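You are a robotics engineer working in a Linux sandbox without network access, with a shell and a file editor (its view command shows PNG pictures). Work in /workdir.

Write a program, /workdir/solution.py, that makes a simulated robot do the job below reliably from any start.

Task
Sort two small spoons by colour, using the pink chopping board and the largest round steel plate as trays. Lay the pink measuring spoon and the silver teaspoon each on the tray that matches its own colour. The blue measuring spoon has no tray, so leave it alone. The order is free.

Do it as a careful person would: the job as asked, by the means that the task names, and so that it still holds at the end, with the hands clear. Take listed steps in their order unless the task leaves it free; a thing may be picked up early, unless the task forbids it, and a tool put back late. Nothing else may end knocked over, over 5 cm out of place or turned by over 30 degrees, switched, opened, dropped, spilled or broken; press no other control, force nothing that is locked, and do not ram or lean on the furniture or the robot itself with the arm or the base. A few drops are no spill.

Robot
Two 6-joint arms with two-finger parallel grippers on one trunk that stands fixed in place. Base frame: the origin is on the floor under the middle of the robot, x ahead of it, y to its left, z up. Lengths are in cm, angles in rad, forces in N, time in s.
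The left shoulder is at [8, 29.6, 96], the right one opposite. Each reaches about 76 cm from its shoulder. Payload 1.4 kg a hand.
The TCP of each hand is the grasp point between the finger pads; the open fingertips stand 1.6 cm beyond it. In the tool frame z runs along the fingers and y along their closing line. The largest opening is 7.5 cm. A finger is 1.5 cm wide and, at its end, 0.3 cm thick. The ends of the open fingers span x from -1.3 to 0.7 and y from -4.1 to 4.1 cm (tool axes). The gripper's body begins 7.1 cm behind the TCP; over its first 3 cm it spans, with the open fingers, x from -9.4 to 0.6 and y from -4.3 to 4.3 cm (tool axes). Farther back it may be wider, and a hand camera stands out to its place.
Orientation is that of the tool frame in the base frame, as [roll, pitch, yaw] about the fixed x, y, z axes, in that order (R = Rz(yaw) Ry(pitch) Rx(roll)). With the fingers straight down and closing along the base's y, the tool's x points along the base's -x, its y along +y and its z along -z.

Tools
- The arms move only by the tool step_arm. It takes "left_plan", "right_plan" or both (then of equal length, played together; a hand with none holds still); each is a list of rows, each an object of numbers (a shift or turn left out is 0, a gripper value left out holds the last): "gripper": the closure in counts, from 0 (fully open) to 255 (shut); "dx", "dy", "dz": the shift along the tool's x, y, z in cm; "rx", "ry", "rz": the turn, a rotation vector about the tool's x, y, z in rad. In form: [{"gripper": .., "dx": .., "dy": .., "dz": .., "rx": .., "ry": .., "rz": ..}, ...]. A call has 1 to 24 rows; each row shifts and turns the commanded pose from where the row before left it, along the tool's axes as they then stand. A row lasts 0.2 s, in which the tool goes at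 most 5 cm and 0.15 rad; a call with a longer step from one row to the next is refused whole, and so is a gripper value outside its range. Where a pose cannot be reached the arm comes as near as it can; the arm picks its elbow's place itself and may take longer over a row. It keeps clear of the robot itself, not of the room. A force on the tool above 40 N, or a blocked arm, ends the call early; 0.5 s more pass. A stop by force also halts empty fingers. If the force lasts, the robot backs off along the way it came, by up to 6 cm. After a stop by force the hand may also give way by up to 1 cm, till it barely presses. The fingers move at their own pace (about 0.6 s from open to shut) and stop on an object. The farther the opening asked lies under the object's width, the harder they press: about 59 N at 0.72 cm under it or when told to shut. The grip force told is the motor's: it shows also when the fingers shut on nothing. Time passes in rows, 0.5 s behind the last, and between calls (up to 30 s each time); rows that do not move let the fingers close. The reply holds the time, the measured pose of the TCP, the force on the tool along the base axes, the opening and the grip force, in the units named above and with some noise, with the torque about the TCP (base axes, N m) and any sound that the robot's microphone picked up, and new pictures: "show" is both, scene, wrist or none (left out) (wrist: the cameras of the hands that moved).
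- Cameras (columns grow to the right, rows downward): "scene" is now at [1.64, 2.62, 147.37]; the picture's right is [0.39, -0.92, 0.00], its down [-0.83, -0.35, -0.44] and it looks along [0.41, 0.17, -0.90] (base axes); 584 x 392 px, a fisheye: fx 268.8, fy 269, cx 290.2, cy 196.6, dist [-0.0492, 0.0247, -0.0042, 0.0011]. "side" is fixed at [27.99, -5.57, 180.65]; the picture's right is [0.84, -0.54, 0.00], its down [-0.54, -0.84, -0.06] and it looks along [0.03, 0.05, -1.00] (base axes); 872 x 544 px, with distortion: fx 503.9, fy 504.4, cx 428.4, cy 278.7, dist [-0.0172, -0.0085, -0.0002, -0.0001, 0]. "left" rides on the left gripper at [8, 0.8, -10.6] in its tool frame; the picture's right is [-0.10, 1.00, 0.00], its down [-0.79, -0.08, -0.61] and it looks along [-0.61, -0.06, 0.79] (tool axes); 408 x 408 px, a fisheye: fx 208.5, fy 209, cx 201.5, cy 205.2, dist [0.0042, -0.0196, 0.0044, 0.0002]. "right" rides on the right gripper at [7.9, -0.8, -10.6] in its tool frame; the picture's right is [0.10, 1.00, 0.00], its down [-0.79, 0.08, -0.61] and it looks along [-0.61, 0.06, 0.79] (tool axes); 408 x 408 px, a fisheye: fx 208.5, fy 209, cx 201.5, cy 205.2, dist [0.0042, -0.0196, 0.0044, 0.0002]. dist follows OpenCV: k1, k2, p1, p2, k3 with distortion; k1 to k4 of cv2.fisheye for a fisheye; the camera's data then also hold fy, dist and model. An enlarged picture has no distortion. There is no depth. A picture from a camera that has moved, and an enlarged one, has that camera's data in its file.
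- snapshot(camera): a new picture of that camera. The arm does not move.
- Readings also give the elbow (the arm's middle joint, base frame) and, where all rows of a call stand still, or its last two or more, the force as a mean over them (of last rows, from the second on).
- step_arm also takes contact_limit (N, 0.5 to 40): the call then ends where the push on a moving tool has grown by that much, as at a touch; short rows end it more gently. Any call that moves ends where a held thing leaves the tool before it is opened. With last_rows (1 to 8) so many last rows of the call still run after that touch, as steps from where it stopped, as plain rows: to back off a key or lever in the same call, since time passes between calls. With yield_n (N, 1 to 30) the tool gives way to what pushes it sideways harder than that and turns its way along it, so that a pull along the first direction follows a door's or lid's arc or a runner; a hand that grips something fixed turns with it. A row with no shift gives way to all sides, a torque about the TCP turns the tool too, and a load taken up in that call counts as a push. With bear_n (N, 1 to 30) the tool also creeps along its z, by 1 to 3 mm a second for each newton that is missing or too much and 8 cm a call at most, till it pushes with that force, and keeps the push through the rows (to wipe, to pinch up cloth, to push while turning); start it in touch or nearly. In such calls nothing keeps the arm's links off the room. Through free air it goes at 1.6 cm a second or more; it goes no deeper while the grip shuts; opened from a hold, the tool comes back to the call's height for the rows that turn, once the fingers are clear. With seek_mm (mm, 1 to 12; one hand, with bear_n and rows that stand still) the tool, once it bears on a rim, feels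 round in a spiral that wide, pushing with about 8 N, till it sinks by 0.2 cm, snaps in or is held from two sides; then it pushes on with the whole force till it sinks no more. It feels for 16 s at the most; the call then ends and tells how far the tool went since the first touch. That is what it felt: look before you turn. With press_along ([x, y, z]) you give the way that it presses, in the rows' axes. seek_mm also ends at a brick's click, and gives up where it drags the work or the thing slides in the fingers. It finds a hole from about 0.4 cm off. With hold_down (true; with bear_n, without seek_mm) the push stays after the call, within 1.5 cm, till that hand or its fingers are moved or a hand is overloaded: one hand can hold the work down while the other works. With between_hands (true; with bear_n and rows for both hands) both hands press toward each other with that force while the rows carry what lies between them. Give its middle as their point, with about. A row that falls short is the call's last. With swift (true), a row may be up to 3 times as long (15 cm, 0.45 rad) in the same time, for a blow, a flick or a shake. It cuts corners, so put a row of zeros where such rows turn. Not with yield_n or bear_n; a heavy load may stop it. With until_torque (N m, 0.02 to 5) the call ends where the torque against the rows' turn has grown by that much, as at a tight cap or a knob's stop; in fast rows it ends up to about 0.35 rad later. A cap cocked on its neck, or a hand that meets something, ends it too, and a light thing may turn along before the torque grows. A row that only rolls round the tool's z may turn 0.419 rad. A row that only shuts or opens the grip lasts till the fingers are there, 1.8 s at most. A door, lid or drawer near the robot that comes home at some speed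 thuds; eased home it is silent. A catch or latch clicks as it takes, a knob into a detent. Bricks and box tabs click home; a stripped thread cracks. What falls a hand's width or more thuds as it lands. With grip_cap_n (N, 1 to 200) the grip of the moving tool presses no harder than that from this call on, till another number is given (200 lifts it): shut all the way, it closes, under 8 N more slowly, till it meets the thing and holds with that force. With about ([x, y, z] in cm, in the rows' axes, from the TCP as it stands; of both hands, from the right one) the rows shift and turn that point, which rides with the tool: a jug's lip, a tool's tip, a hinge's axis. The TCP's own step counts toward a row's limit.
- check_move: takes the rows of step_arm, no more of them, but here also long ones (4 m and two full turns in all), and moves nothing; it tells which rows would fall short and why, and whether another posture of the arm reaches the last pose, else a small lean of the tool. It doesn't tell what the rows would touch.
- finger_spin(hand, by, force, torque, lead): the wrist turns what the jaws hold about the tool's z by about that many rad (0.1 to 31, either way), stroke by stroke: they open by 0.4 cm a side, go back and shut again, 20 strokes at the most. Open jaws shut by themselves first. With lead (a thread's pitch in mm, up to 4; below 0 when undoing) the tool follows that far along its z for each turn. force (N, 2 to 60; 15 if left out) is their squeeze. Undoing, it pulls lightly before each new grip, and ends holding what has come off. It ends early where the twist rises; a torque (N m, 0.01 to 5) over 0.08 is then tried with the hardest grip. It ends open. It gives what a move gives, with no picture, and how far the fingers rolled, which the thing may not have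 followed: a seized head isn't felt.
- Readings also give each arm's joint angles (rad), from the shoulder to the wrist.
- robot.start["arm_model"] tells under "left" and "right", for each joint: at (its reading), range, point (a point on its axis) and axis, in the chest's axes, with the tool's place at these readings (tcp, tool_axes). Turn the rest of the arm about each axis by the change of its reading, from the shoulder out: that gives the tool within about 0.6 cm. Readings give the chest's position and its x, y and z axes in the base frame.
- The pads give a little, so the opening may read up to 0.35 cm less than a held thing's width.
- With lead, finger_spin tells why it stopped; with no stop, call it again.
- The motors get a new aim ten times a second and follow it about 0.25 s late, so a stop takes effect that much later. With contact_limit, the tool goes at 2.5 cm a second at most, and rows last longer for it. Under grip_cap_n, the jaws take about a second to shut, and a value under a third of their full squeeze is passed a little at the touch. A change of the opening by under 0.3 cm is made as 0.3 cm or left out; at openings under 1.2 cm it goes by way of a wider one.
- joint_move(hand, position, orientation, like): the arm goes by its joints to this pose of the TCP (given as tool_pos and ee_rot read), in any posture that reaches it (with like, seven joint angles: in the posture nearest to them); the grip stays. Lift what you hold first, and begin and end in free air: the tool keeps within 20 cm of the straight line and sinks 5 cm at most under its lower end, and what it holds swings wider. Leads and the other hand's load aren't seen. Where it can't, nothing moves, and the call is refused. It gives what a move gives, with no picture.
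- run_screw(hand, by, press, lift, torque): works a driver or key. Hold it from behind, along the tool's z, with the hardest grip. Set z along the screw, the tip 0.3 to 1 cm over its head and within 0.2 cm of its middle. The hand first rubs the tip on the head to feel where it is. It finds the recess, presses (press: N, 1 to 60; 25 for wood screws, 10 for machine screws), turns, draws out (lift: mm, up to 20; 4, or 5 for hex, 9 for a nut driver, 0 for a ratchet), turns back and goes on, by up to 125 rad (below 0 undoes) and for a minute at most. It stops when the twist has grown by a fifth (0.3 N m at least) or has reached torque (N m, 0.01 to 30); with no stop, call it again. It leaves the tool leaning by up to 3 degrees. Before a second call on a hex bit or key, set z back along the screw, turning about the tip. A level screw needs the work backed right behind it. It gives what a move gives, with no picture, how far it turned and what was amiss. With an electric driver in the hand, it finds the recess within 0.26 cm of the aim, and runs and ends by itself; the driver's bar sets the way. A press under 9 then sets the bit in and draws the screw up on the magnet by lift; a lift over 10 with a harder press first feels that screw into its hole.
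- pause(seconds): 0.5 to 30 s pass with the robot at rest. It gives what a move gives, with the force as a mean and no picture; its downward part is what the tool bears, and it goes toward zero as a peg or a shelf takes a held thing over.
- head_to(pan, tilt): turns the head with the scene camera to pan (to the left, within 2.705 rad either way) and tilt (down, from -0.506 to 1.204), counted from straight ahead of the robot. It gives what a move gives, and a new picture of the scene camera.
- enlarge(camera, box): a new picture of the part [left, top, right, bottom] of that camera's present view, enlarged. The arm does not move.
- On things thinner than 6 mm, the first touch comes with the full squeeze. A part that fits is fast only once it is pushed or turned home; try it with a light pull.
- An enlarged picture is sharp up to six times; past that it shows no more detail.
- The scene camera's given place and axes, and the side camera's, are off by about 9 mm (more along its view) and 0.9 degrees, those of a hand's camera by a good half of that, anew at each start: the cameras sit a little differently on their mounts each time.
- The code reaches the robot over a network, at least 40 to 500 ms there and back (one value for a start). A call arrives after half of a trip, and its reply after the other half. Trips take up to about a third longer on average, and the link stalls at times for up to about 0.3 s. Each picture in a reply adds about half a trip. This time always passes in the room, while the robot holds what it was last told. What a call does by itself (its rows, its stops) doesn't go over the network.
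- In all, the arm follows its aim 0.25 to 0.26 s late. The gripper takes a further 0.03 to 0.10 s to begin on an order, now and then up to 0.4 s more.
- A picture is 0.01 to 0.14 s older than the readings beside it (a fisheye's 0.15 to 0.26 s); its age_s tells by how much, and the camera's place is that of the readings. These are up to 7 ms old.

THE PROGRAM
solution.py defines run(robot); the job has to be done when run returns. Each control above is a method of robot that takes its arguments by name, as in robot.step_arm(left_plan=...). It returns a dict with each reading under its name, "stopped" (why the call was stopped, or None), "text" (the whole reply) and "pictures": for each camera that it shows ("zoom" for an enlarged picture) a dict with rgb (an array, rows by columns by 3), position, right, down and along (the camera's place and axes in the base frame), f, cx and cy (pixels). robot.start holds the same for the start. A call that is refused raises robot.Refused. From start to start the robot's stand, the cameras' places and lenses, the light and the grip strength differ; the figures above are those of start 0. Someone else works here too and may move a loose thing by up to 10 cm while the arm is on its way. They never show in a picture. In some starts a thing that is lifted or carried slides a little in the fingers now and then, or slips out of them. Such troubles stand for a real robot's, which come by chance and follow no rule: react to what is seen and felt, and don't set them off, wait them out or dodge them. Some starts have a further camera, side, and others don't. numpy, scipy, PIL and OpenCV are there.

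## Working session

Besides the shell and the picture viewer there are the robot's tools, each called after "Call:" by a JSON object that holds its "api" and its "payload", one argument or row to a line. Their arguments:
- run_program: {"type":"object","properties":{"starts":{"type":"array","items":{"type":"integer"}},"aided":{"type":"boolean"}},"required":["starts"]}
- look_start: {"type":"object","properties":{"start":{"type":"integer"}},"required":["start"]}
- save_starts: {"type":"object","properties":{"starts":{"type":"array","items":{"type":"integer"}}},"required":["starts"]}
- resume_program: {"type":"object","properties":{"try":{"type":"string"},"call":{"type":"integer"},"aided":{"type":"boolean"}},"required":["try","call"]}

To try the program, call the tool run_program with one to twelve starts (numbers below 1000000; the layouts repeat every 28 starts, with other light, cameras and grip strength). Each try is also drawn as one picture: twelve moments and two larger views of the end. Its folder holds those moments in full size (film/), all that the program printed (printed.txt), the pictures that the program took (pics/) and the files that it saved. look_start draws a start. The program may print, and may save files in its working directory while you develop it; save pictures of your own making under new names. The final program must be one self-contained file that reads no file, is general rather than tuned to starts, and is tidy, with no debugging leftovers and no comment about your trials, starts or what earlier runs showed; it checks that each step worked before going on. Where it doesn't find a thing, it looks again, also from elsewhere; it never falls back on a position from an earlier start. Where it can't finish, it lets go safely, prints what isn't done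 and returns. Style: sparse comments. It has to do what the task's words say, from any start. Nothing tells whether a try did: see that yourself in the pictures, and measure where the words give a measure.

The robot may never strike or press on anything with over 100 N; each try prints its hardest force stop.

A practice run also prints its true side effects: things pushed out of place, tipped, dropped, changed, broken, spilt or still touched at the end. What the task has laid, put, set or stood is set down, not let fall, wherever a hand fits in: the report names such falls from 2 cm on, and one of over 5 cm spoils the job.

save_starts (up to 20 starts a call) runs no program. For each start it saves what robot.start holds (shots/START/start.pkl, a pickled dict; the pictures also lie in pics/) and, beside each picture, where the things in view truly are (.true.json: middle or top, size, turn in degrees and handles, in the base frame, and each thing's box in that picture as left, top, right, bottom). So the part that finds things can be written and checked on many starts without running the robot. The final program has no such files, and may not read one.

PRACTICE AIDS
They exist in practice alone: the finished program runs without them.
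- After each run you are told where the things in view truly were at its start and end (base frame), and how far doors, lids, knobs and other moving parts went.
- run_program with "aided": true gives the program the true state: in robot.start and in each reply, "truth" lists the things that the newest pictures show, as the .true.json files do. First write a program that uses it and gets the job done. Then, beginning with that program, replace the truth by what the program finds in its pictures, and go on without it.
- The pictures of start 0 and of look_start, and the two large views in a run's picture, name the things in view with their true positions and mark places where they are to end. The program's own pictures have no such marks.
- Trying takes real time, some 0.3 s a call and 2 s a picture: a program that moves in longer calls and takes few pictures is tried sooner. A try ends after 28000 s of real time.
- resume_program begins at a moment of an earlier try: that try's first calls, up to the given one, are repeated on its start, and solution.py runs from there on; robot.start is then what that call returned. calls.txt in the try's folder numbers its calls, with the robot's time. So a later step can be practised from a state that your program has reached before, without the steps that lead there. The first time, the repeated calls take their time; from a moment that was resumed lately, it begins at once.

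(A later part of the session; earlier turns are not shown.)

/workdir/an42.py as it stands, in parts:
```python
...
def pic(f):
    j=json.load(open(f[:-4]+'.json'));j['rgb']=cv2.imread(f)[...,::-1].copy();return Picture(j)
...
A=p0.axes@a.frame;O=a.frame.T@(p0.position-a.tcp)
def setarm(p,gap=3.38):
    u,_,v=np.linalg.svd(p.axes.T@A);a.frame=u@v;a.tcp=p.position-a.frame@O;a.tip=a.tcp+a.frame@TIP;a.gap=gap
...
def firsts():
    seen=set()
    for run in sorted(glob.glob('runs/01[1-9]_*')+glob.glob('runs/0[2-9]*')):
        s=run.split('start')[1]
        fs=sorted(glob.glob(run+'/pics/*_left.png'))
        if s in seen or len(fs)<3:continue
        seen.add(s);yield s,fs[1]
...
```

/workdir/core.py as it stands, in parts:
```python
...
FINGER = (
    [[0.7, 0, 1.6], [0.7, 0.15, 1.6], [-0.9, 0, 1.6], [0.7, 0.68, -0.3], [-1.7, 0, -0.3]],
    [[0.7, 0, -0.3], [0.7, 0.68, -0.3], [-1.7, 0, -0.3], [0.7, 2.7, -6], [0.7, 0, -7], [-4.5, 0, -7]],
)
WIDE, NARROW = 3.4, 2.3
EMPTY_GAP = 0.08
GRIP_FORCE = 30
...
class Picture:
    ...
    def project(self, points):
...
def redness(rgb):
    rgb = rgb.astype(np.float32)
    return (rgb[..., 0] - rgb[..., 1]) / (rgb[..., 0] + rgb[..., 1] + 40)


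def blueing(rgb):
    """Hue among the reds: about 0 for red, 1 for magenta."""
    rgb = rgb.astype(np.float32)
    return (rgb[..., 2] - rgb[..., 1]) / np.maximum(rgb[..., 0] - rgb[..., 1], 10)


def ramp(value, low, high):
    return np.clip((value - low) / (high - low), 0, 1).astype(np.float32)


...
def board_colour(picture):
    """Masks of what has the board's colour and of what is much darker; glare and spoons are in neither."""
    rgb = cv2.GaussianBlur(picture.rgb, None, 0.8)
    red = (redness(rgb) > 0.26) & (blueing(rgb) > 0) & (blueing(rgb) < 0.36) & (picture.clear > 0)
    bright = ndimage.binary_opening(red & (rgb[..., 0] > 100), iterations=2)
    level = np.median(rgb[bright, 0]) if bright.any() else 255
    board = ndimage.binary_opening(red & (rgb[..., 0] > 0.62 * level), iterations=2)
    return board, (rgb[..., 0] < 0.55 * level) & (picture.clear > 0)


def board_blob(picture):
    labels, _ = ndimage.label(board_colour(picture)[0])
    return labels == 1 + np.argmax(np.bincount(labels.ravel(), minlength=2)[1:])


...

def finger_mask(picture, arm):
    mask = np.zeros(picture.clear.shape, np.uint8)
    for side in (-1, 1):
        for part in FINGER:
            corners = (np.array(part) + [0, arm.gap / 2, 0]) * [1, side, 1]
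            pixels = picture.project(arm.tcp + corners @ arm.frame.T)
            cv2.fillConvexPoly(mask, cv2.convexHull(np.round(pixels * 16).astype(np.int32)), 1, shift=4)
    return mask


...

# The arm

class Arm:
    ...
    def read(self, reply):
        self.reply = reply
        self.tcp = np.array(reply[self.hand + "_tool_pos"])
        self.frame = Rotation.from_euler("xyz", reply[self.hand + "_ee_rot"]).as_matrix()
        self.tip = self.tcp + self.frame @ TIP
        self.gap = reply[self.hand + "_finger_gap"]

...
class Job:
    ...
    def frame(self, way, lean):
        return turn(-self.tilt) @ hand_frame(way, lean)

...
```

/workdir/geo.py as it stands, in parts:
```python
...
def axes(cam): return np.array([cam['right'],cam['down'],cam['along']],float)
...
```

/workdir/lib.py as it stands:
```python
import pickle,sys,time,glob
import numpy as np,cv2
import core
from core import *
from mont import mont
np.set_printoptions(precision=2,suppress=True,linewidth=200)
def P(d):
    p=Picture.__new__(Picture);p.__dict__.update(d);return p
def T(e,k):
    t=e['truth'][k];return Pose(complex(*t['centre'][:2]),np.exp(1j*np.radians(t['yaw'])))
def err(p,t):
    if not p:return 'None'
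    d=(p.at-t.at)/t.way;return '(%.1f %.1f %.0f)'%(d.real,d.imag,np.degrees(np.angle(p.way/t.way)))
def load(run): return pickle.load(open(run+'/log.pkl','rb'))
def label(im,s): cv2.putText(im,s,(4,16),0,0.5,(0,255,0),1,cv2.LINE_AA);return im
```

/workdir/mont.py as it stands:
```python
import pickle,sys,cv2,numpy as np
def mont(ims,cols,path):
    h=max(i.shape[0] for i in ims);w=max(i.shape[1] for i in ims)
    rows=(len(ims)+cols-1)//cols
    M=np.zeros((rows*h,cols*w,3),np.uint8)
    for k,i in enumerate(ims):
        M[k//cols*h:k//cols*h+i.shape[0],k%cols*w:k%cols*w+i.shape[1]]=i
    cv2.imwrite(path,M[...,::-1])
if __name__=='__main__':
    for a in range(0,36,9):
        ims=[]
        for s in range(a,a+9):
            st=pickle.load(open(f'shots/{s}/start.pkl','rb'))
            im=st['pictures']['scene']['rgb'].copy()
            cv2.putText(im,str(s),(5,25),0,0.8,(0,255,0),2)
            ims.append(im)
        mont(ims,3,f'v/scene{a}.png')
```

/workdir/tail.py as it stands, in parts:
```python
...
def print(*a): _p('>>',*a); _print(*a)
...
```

View /workdir/v/b.png

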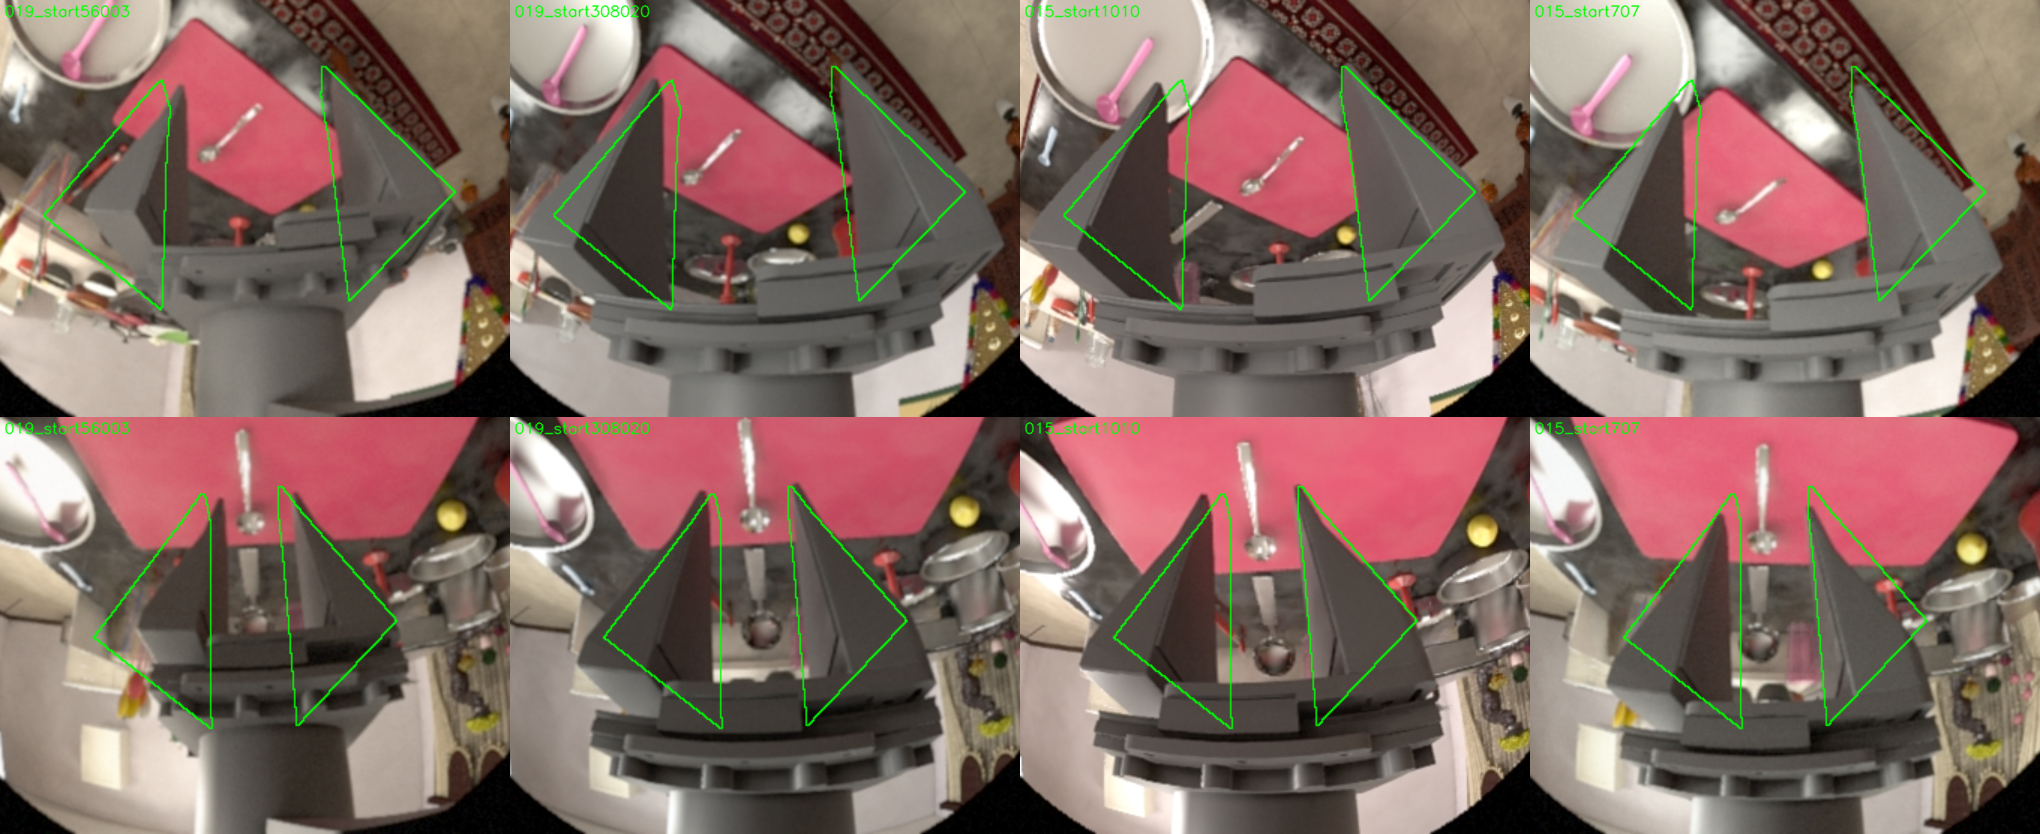

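```bash
cd /workdir && cp core.py core_v5.py && python - <<'E'
s=open('core.py').read()
def rep(a,b):
    global s
    assert s.count(a)==1,(s.count(a),a)
    s=s.replace(a,b)
i,j=s.index("def finger_mask"),s.index("# The arm\n")
s=s[:i]+'''def finger_mask(picture, arm, camera_shift=0):
    mask = np.zeros(picture.clear.shape, np.uint8)
    for side in (-1, 1):
        for part in FINGER:
            corners = (np.array(part) + [0, arm.gap / 2 + PAD, 0]) * [1, side, 1]
            pixels = picture.project(arm.tcp + corners @ arm.frame.T - camera_shift)
            cv2.fillConvexPoly(mask, cv2.convexHull(np.round(pixels * 16).astype(np.int32)), 1, shift=4)
    return mask


def mount_error(picture, arm):
    """The shift of the camera, in tool axes, that fits the fingertips' place and size as seen against the board."""
    column, row = np.round(picture.project(arm.tip)).astype(int)
    red = picture.rgb[row - 42:row + 50, column - 78:column + 78, 0]
    dark = 1 - ramp(red / np.percentile(red, 65), 0.45, 0.8)
    sight, fits = arm.tip - picture.position, []
    for nearer in np.arange(-0.26, 0.27, 0.01):
        pattern = finger_mask(picture, arm, nearer * sight)[row - 12:row + 20, column - 48:column + 48]
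        _, score, _, place = cv2.minMaxLoc(cv2.matchTemplate(dark, pattern.astype(np.float32), cv2.TM_CCOEFF_NORMED))
        aside = (30 - np.array(place)) / picture.focal * (1 - nearer) * np.linalg.norm(sight)
        fits.append((score, nearer * sight + aside @ picture.axes[:2]))
    score, shift = max(fits, key=lambda fit: fit[0])
    return arm.frame.T @ shift if score > 0.65 else None


'''+s[j:]
rep("WIDE, NARROW = 3.4, 2.3\n","PAD = 0.09\nWIDE, NARROW = 3.4, 2.3\n")
open('core.py','w').write(s)
E
cat > an44.py <<'E'
from an42 import *
_mm=cv2.minMaxLoc;S=[]
class C:
    def __getattr__(s,n):return getattr(cv2,n)
    def minMaxLoc(s,x):
        o=_mm(x);S.append(o[1]);return o
core.cv2=C()
M=[];ims=[]
for s,f in firsts():
    p=pic(f);setarm(p);S.clear();t=time.time();m=mount_error(p,a);dt=time.time()-t;sc=max(S)
    p.position+=a.frame@m;S.clear();m2=mount_error(p,a)
    M.append(A@m)
    print('%7s %.2f'%(s,sc),A@m,'again %.2f'%max(S),A@m2,'%.2fs'%dt)
    if s in('308020','56003','1010','707','808','303','1212','36'):
        im=np.clip(p.rgb.astype(float)**.7*5.3,0,255).astype(np.uint8);im[cv2.morphologyEx(finger_mask(p,a),cv2.MORPH_GRADIENT,np.ones((2,2)))>0]=(0,255,0)
        ims.append(label(cv2.resize(im[130:,40:380],None,fx=1.5,fy=1.5),s))
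print(np.mean(M,0),np.std(M,0));mont(ims,4,'v/b.png')
E
python an44.py
```

```text
     17 0.85 [-0.65 -0.44 -1.13] again 0.86 [ 0.01 -0.1   0.3 ] 0.02s
     21 0.89 [ 0.5  -0.21 -0.56] again 0.90 [-0.01 -0.02  0.15] 0.02s
     22 0.91 [ 0.48 -0.12 -0.14] again 0.93 [-0. -0.  0.] 0.02s
     23 0.85 [ 0.22 -0.07 -0.56] again 0.86 [-0. -0.  0.] 0.02s
     24 0.85 [-0.   -0.05  0.42] again 0.85 [-0. -0.  0.] 0.02s
     25 0.89 [-0.33  0.01  0.42] again 0.88 [ 0. -0.  0.] 0.02s
     26 0.94 [0.33 0.27 0.42] again 0.93 [ 0.    0.02 -0.14] 0.01s
     27 0.92 [-0.91  0.   -0.56] again 0.92 [ 0. -0.  0.] 0.02s
     14 0.83 [ 0.   -0.59 -0.28] again 0.85 [ 0.07  0.07 -0.  ] 0.01s
     28 0.84 [ 0.07 -0.12 -0.14] again 0.84 [-0.   -0.1   0.28] 0.01s
     29 0.95 [-0.39 -0.09  0.7 ] again 0.94 [-0.07  0.02 -0.13] 0.01s
     30 0.93 [-0.61 -0.14 -0.  ] again 0.93 [ 0.   -0.02  0.14] 0.01s
     31 0.93 [-0.39 -0.17  0.84] again 0.93 [ 0. -0.  0.] 0.01s
     32 0.93 [-0.14 -0.07 -0.56] again 0.92 [-0.    0.02 -0.15] 0.01s
     33 0.91 [-0.41 -0.41 -0.  ] again 0.92 [ 0. -0.  0.] 0.01s
     34 0.91 [-0.27  0.41  0.42] again 0.90 [-0.    0.02 -0.14] 0.01s
     35 0.91 [ 0.    0.36 -0.56] again 0.89 [-0. -0.  0.] 0.02s
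     36 0.92 [ 0.11 -0.35  1.27] again 0.93 [-0. -0.  0.] 0.02s
     37 0.92 [-0.07 -0.21 -0.56] again 0.93 [ 0.    0.03 -0.29] 0.02s
     38 0.88 [-0.73 -0.58  0.42] again 0.89 [ 0. -0.  0.] 0.01s
     39 0.85 [-0.07 -0.56 -0.56] again 0.87 [-0.   -0.01  0.15] 0.01s
    101 0.87 [-0.01 -0.24  0.84] again 0.87 [-0. -0.  0.] 0.01s
   1010 0.94 [ 0.4  -0.22  1.69] again 0.94 [-0. -0.  0.] 0.01s
   1111 0.89 [-0.73 -0.06 -1.27] again 0.89 [-0.07 -0.09  0.15] 0.02s
   1212 0.90 [ 0.77 -0.57 -0.42] again 0.93 [-0.01 -0.08  0.14] 0.01s
    202 0.89 [-0.55 -0.12 -0.14] again 0.88 [ 0. -0.  0.] 0.01s
    303 0.81 [-0.06 -0.64 -1.41] again 0.84 [-0.07 -0.11  0.46] 0.01s
    404 0.83 [-0.28 -0.42 -0.56] again 0.84 [ 0.   -0.01  0.15] 0.01s
    505 0.90 [0.4  0.05 0.14] again 0.91 [-0. -0.  0.] 0.01s
    606 0.91 [ 0.14  0.22 -0.14] again 0.91 [-0.01 -0.11  0.28] 0.01s
    707 0.82 [ 0.25 -1.    0.84] again 0.85 [-0.01 -0.02  0.26] 0.01s
    808 0.78 [ 0.52 -0.52  0.42] again 0.80 [-0.01 -0.01  0.14] 0.01s
    909 0.91 [ 0.   -0.21 -0.56] again 0.91 [-0.   -0.02  0.15] 0.01s
 112005 0.85 [ 0.15  0.36 -0.56] again 0.84 [-0.   -0.07 -0.  ] 0.01s
 140009 0.95 [-0.55  0.29 -0.14] again 0.94 [ 0. -0.  0.] 0.01s
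 168010 0.89 [-0.27 -0.27  0.  ] again 0.90 [-0.    0.02 -0.14] 0.01s
 196011 0.84 [ 0.   -0.77 -0.56] again 0.86 [0.   0.07 0.  ] 0.02s
 224014 0.87 [-0.33 -0.28  0.7 ] again 0.87 [ 0.   -0.03  0.27] 0.01s
 252015 0.92 [ 0.34 -0.05 -0.14] again 0.93 [-0. -0.  0.] 0.01s
  28000 0.89 [ 0.09  0.03 -1.41] again 0.89 [-0. -0.  0.] 0.02s
 280016 0.84 [ 0.21 -0.19 -0.14] again 0.85 [-0.01 -0.03  0.28] 0.01s
 308020 0.88 [ 0.05 -0.08  1.55] again 0.88 [-0.   -0.08  0.13] 0.01s
 336021 0.93 [-0.48 -0.24 -0.28] again 0.94 [ 0.   -0.02  0.14] 0.01s
  56003 0.84 [-0.89 -0.27 -1.41] again 0.86 [ 0. -0.  0.] 0.01s
  84004 0.87 [-0.07  0.21  0.84] again 0.86 [ 0.    0.13 -0.4 ] 0.01s
[-0.09 -0.18 -0.06] [0.39 0.3  0.74]
```

View /workdir/v/b.png

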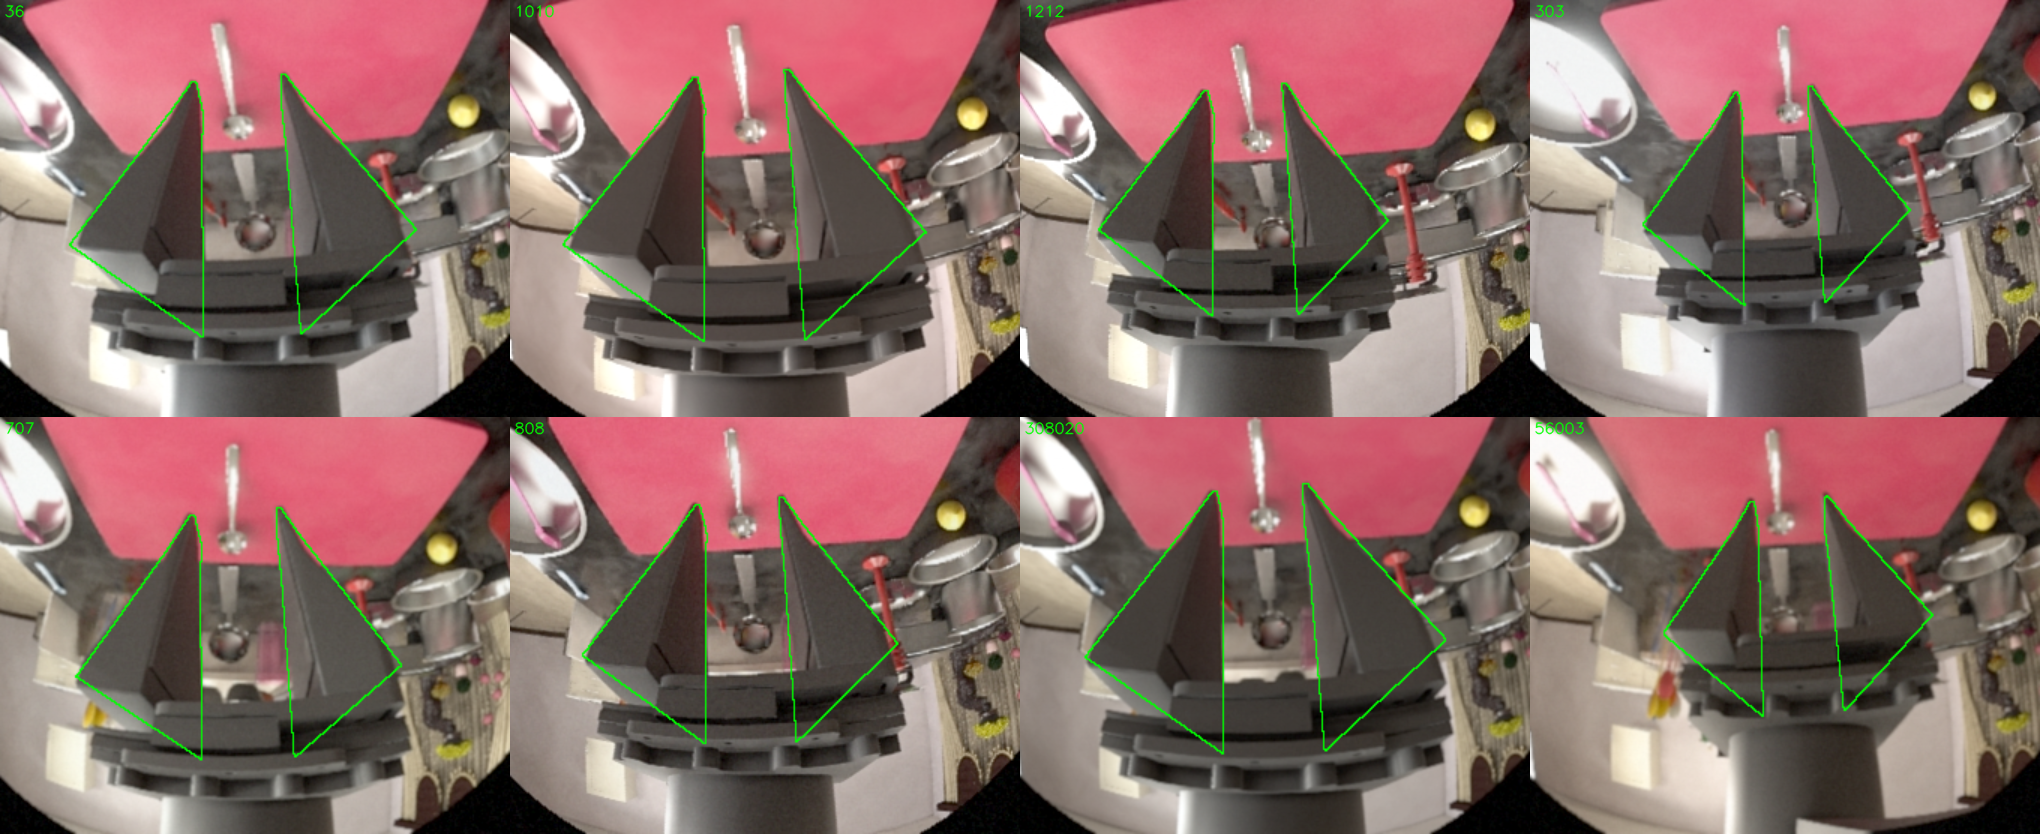

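Call:
{"api": "save_starts", "payload": {
  "starts": [5001,5002,5003,5004,5005,5006,5007,5008,5009,5010,5011,5012,5013,5014,5015,5016,5017,5018,5019,5020]
}}

```text
shots/5001: start.pkl, pics/000_scene.true.json, pics/000_right.true.json, pics/000_left.true.json, pics/000_side.true.json
shots/5002: start.pkl, pics/000_scene.true.json, pics/000_right.true.json, pics/000_left.true.json, pics/000_side.true.json
shots/5003: start.pkl, pics/000_scene.true.json, pics/000_right.true.json, pics/000_left.true.json, pics/000_side.true.json
shots/5004: start.pkl, pics/000_scene.true.json, pics/000_right.true.json, pics/000_left.true.json, pics/000_side.true.json
shots/5005: start.pkl, pics/000_scene.true.json, pics/000_right.true.json, pics/000_left.true.json, pics/000_side.true.json
shots/5006: start.pkl, pics/000_scene.true.json, pics/000_right.true.json, pics/000_left.true.json, pics/000_side.true.json
shots/5007: start.pkl, pics/000_scene.true.json, pics/000_right.true.json, pics/000_left.true.json, pics/000_side.true.json
shots/5008: start.pkl, pics/000_scene.true.json, pics/000_right.true.json, pics/000_left.true.json, pics/000_side.true.json
shots/5009: start.pkl, pics/000_scene.true.json, pics/000_right.true.json, pics/000_left.true.json, pics/000_side.true.json
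shots/5010: start.pkl, pics/000_scene.true.json, pics/000_right.true.json, pics/000_left.true.json, pics/000_side.true.json
shots/5011: start.pkl, pics/000_scene.true.json, pics/000_right.true.json, pics/000_left.true.json, pics/000_side.true.json
shots/5012: start.pkl, pics/000_scene.true.json, pics/000_right.true.json, pics/000_left.true.json, pics/000_side.true.json
shots/5013: start.pkl, pics/000_scene.true.json, pics/000_right.true.json, pics/000_left.true.json, pics/000_side.true.json
shots/5014: start.pkl, pics/000_scene.true.json, pics/000_right.true.json, pics/000_left.true.json, pics/000_side.true.json
shots/5015: start.pkl, pics/000_scene.true.json, pics/000_right.true.json, pics/000_left.true.json, pics/000_side.true.json
shots/5016: start.pkl, pics/000_scene.true.json, pics/000_right.true.json, pics/000_left.true.json, pics/000_side.true.json
shots/5017: start.pkl, pics/000_scene.true.json, pics/000_right.true.json, pics/000_left.true.json, pics/000_side.true.json
shots/5018: start.pkl, pics/000_scene.true.json, pics/000_right.true.json, pics/000_left.true.json, pics/000_side.true.json
shots/5019: start.pkl, pics/000_scene.true.json, pics/000_right.true.json, pics/000_left.true.json, pics/000_side.true.json
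shots/5020: start.pkl, pics/000_scene.true.json, pics/000_right.true.json, pics/000_left.true.json, pics/000_side.true.json
```

Call:
{"api": "save_starts", "payload": {
  "starts": [6021,6022,6023,6024,6025,6026,6027,6028,6029,6030,6031,6032,6033,6034,6035,6036,6037,6038,6039,6040]
}}

```text
shots/6021: start.pkl, pics/000_scene.true.json, pics/000_right.true.json, pics/000_left.true.json, pics/000_side.true.json
shots/6022: start.pkl, pics/000_scene.true.json, pics/000_right.true.json, pics/000_left.true.json, pics/000_side.true.json
shots/6023: start.pkl, pics/000_scene.true.json, pics/000_right.true.json, pics/000_left.true.json, pics/000_side.true.json
shots/6024: start.pkl, pics/000_scene.true.json, pics/000_right.true.json, pics/000_left.true.json, pics/000_side.true.json
shots/6025: start.pkl, pics/000_scene.true.json, pics/000_right.true.json, pics/000_left.true.json, pics/000_side.true.json
shots/6026: start.pkl, pics/000_scene.true.json, pics/000_right.true.json, pics/000_left.true.json, pics/000_side.true.json
shots/6027: start.pkl, pics/000_scene.true.json, pics/000_right.true.json, pics/000_left.true.json, pics/000_side.true.json
shots/6028: start.pkl, pics/000_scene.true.json, pics/000_right.true.json, pics/000_left.true.json, pics/000_side.true.json
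shots/6029: start.pkl, pics/000_scene.true.json, pics/000_right.true.json, pics/000_left.true.json, pics/000_side.true.json
shots/6030: start.pkl, pics/000_scene.true.json, pics/000_right.true.json, pics/000_left.true.json, pics/000_side.true.json
shots/6031: start.pkl, pics/000_scene.true.json, pics/000_right.true.json, pics/000_left.true.json, pics/000_side.true.json
shots/6032: start.pkl, pics/000_scene.true.json, pics/000_right.true.json, pics/000_left.true.json, pics/000_side.true.json
shots/6033: start.pkl, pics/000_scene.true.json, pics/000_right.true.json, pics/000_left.true.json, pics/000_side.true.json
shots/6034: start.pkl, pics/000_scene.true.json, pics/000_right.true.json, pics/000_left.true.json, pics/000_side.true.json
shots/6035: start.pkl, pics/000_scene.true.json, pics/000_right.true.json, pics/000_left.true.json, pics/000_side.true.json
shots/6036: start.pkl, pics/000_scene.true.json, pics/000_right.true.json, pics/000_left.true.json, pics/000_side.true.json
shots/6037: start.pkl, pics/000_scene.true.json, pics/000_right.true.json, pics/000_left.true.json, pics/000_side.true.json
shots/6038: start.pkl, pics/000_scene.true.json, pics/000_right.true.json, pics/000_left.true.json, pics/000_side.true.json
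shots/6039: start.pkl, pics/000_scene.true.json, pics/000_right.true.json, pics/000_left.true.json, pics/000_side.true.json
shots/6040: start.pkl, pics/000_scene.true.json, pics/000_right.true.json, pics/000_left.true.json, pics/000_side.true.json
```

Call:
{"api": "save_starts", "payload": {
  "starts": [7041,7042,7043,7044,7045,7046,7047,7048,7049,7050,7051,7052,7053,7054,7055,7056,7057,7058,7059,7060]
}}

```text
shots/7041: start.pkl, pics/000_scene.true.json, pics/000_right.true.json, pics/000_left.true.json, pics/000_side.true.json
shots/7042: start.pkl, pics/000_scene.true.json, pics/000_right.true.json, pics/000_left.true.json, pics/000_side.true.json
shots/7043: start.pkl, pics/000_scene.true.json, pics/000_right.true.json, pics/000_left.true.json, pics/000_side.true.json
shots/7044: start.pkl, pics/000_scene.true.json, pics/000_right.true.json, pics/000_left.true.json, pics/000_side.true.json
shots/7045: start.pkl, pics/000_scene.true.json, pics/000_right.true.json, pics/000_left.true.json, pics/000_side.true.json
shots/7046: start.pkl, pics/000_scene.true.json, pics/000_right.true.json, pics/000_left.true.json, pics/000_side.true.json
shots/7047: start.pkl, pics/000_scene.true.json, pics/000_right.true.json, pics/000_left.true.json, pics/000_side.true.json
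shots/7048: start.pkl, pics/000_scene.true.json, pics/000_right.true.json, pics/000_left.true.json, pics/000_side.true.json
shots/7049: start.pkl, pics/000_scene.true.json, pics/000_right.true.json, pics/000_left.true.json, pics/000_side.true.json
shots/7050: start.pkl, pics/000_scene.true.json, pics/000_right.true.json, pics/000_left.true.json, pics/000_side.true.json
shots/7051: start.pkl, pics/000_scene.true.json, pics/000_right.true.json, pics/000_left.true.json, pics/000_side.true.json
shots/7052: start.pkl, pics/000_scene.true.json, pics/000_right.true.json, pics/000_left.true.json, pics/000_side.true.json
shots/7053: start.pkl, pics/000_scene.true.json, pics/000_right.true.json, pics/000_left.true.json, pics/000_side.true.json
shots/7054: start.pkl, pics/000_scene.true.json, pics/000_right.true.json, pics/000_left.true.json, pics/000_side.true.json
shots/7055: start.pkl, pics/000_scene.true.json, pics/000_right.true.json, pics/000_left.true.json, pics/000_side.true.json
shots/7056: start.pkl, pics/000_scene.true.json, pics/000_right.true.json, pics/000_left.true.json, pics/000_side.true.json
shots/7057: start.pkl, pics/000_scene.true.json, pics/000_right.true.json, pics/000_left.true.json, pics/000_side.true.json
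shots/7058: start.pkl, pics/000_scene.true.json, pics/000_right.true.json, pics/000_left.true.json, pics/000_side.true.json
shots/7059: start.pkl, pics/000_scene.true.json, pics/000_right.true.json, pics/000_left.true.json, pics/000_side.true.json
shots/7060: start.pkl, pics/000_scene.true.json, pics/000_right.true.json, pics/000_left.true.json, pics/000_side.true.json
```

```bash
cd /workdir && cat > an45.py <<'E'
from lib import *
import json
R={}
for d in sorted(glob.glob('shots/*')):
    for cam in ('scene','left','right'):
        try:tr=json.load(open(d+'/pics/000_%s.true.json'%cam))
        except Exception as e:continue
        rgb=cv2.GaussianBlur(cv2.imread(d+'/pics/000_%s.png'%cam)[...,::-1].copy(),None,.8)
        things=tr if isinstance(tr,list) else tr.get('things') or next(v for v in tr.values() if isinstance(v,list))
        for t in things:
            k='board' if t['name']=='chopping board' else 'pink' if t['name']=='measuring spoon' and t.get('size',[0])[0]==13.5 else None
            if not k:continue
            l,tp,r,b=[int(max(v,0)) for v in t['box']];c=rgb[tp:b,l:r]
            if c.size==0:continue
            if k=='board':m=(redness(c)>.15)&(c[...,0]>90)&(blueing(c)<.45)
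            else:m=(redness(c)>.1)&(c[...,0]>110)&(blueing(c)>.33)
            if m.sum()<(900 if k=='board' else 60):continue
            R.setdefault(k,[]).append((d[6:],cam,np.median(redness(c)[m]),np.median(blueing(c)[m]),np.median(c[...,0][m]),np.percentile(blueing(c)[m],5),np.percentile(blueing(c)[m],95)))
for k,v in R.items():
    x=np.array([r[2:] for r in v]);print(k,len(v))
    for i,n in enumerate(('redness','blueing','R','b5','b95')):
        o=np.argsort(x[:,i]);print('  ',n,np.percentile(x[:,i],[0,2,50,98,100]),'sd %.3f'%x[:,i].std(),v[o[0]][:2],v[o[-1]][:2])
B={r[:2]:r[3] for r in R['board']};d=np.array([r[3]-B[r[:2]] for r in R['pink'] if r[:2] in B]);print('pink-board hue',np.percentile(d,[0,5,50,100]))
E
python an45.py
```

```text
board 303
   redness [0.29 0.34 0.42 0.5  0.51] sd 0.046 ('7060', 'scene') ('5017', 'right')
   blueing [0.06 0.07 0.14 0.22 0.23] sd 0.037 ('5005', 'scene') ('36', 'right')
   R [132.   153.   185.   235.96 254.  ] sd 20.925 ('6035', 'right') ('5018', 'left')
   b5 [-0.08 -0.04  0.08  0.19  0.2 ] sd 0.058 ('5005', 'scene') ('24', 'left')
   b95 [0.08 0.09 0.17 0.4  0.41] sd 0.079 ('5005', 'scene') ('5019', 'right')
pink 263
   redness [0.13 0.14 0.25 0.33 0.35] sd 0.048 ('5006', 'scene') ('20', 'right')
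   blueing [0.34 0.34 0.41 0.57 0.63] sd 0.058 ('20', 'right') ('4', 'left')
   R [144.   158.48 203.5  248.   252.  ] sd 23.996 ('6035', 'right') ('5015', 'left')
   b5 [0.33 0.33 0.35 0.49 0.55] sd 0.038 ('6034', 'right') ('4', 'left')
   b95 [0.35 0.37 0.52 0.8  0.96] sd 0.107 ('20', 'right') ('5018', 'scene')
pink-board hue [0.21 0.23 0.27 0.43]
```

```bash
cd /workdir && cat >> an45.py <<'E'
v=R['board'];sel=[]
for i in (2,3,4):
    o=sorted([r for r in v if r[1]!='right'],key=lambda r:r[i]);sel+=o[:3 if i<4 else 1]+o[-1:]
    print([(r[0],r[1],round(float(r[i]),2)) for r in o[:8]])
ims=[];ms=[]
for r in sel:
    st=pickle.load(open('shots/%s/start.pkl'%r[0],'rb'));p=Picture(st['pictures'][r[1]])
    b,dark=board_colour(p);m=np.zeros_like(p.rgb);m[dark]=(0,0,120);m[b]=(200,0,0);bl=board_blob(p);m[bl]=(255,255,0)
    y,x=np.array(ndimage.center_of_mass(bl)).astype(int);y=np.clip(y,90,300);x=np.clip(x,90,p.rgb.shape[1]-91)
    c=lambda a:cv2.resize(a[y-90:y+90,x-90:x+90],None,fx=2,fy=2)
    ims.append(label(c(p.rgb),'%s %s %.2f %.2f %.0f'%r[:5]));ms.append(c(m))
mont(ims[:5]+ms[:5]+ims[5:]+ms[5:],5,'v/b.png')
E
python an45.py | tail -3
```

```text
[('7060', 'scene', 0.29), ('6024', 'scene', 0.31), ('28', 'scene', 0.32), ('5018', 'scene', 0.32), ('8', 'scene', 0.33), ('5010', 'scene', 0.33), ('4', 'scene', 0.34), ('32', 'scene', 0.34)]
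[('5005', 'scene', 0.06), ('3', 'left', 0.06), ('29', 'scene', 0.06), ('6028', 'scene', 0.06), ('25', 'scene', 0.06), ('6039', 'scene', 0.07), ('31', 'scene', 0.07), ('0', 'scene', 0.07)]
[('5001', 'scene', 149.0), ('7060', 'left', 152.0), ('5006', 'left', 153.0), ('7054', 'scene', 154.0), ('7049', 'scene', 155.0), ('308020', 'scene', 157.0), ('7056', 'scene', 158.0), ('6035', 'left', 159.0)]
```

View /workdir/v/b.png

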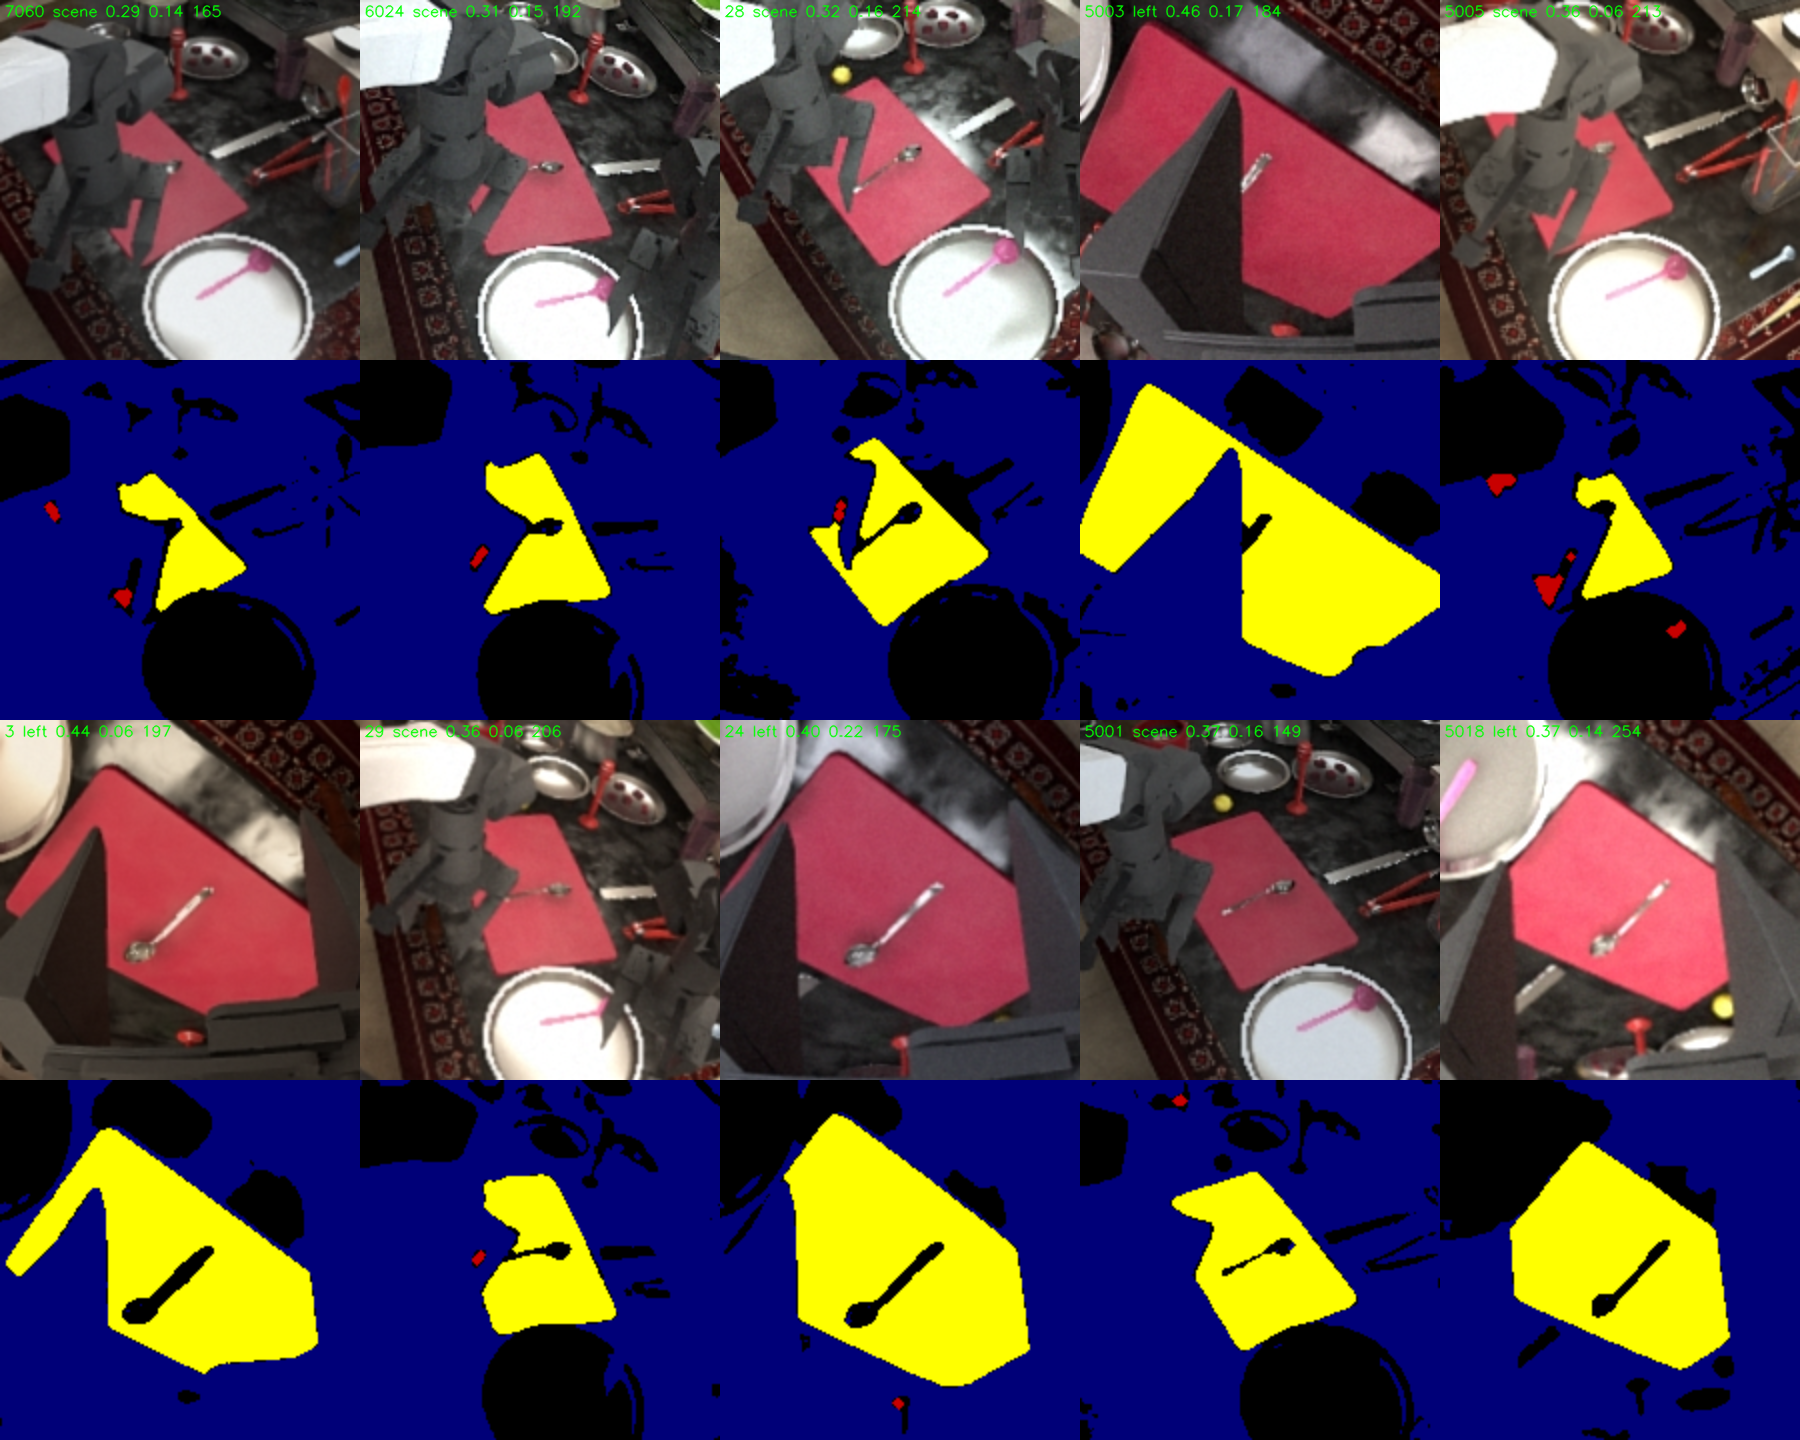

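```bash
cd /workdir && python - <<'E'
s=open('core.py').read()
def rep(a,b):
    global s
    assert s.count(a)==1,(s.count(a),a)
    s=s.replace(a,b)
rep("""    red = (redness(rgb) > 0.26) & (blueing(rgb) > 0) & (blueing(rgb) < 0.36) & (picture.clear > 0)
    bright = ndimage.binary_opening(red & (rgb[..., 0] > 100), iterations=2)
    level = np.median(rgb[bright, 0]) if bright.any() else 255
    board = ndimage.binary_opening(red & (rgb[..., 0] > 0.62 * level), iterations=2)
""","""    red = redness(rgb) * (blueing(rgb) > 0) * (blueing(rgb) < 0.36) * picture.clear
    bright = ndimage.binary_opening((red > 0.2) & (rgb[..., 0] > 100), iterations=2)
    level, usual = (np.median(rgb[bright, 0]), np.median(red[bright])) if bright.any() else (255, 1)
    board = ndimage.binary_opening((red > min(0.75 * usual, 0.26)) & (rgb[..., 0] > 0.62 * level), iterations=2)
""")
open('core.py','w').write(s)
E
awk 'length>120' core.py; cat core.py tail.py > solution.py; python -c "import solution"
```

```text
(no output)
```

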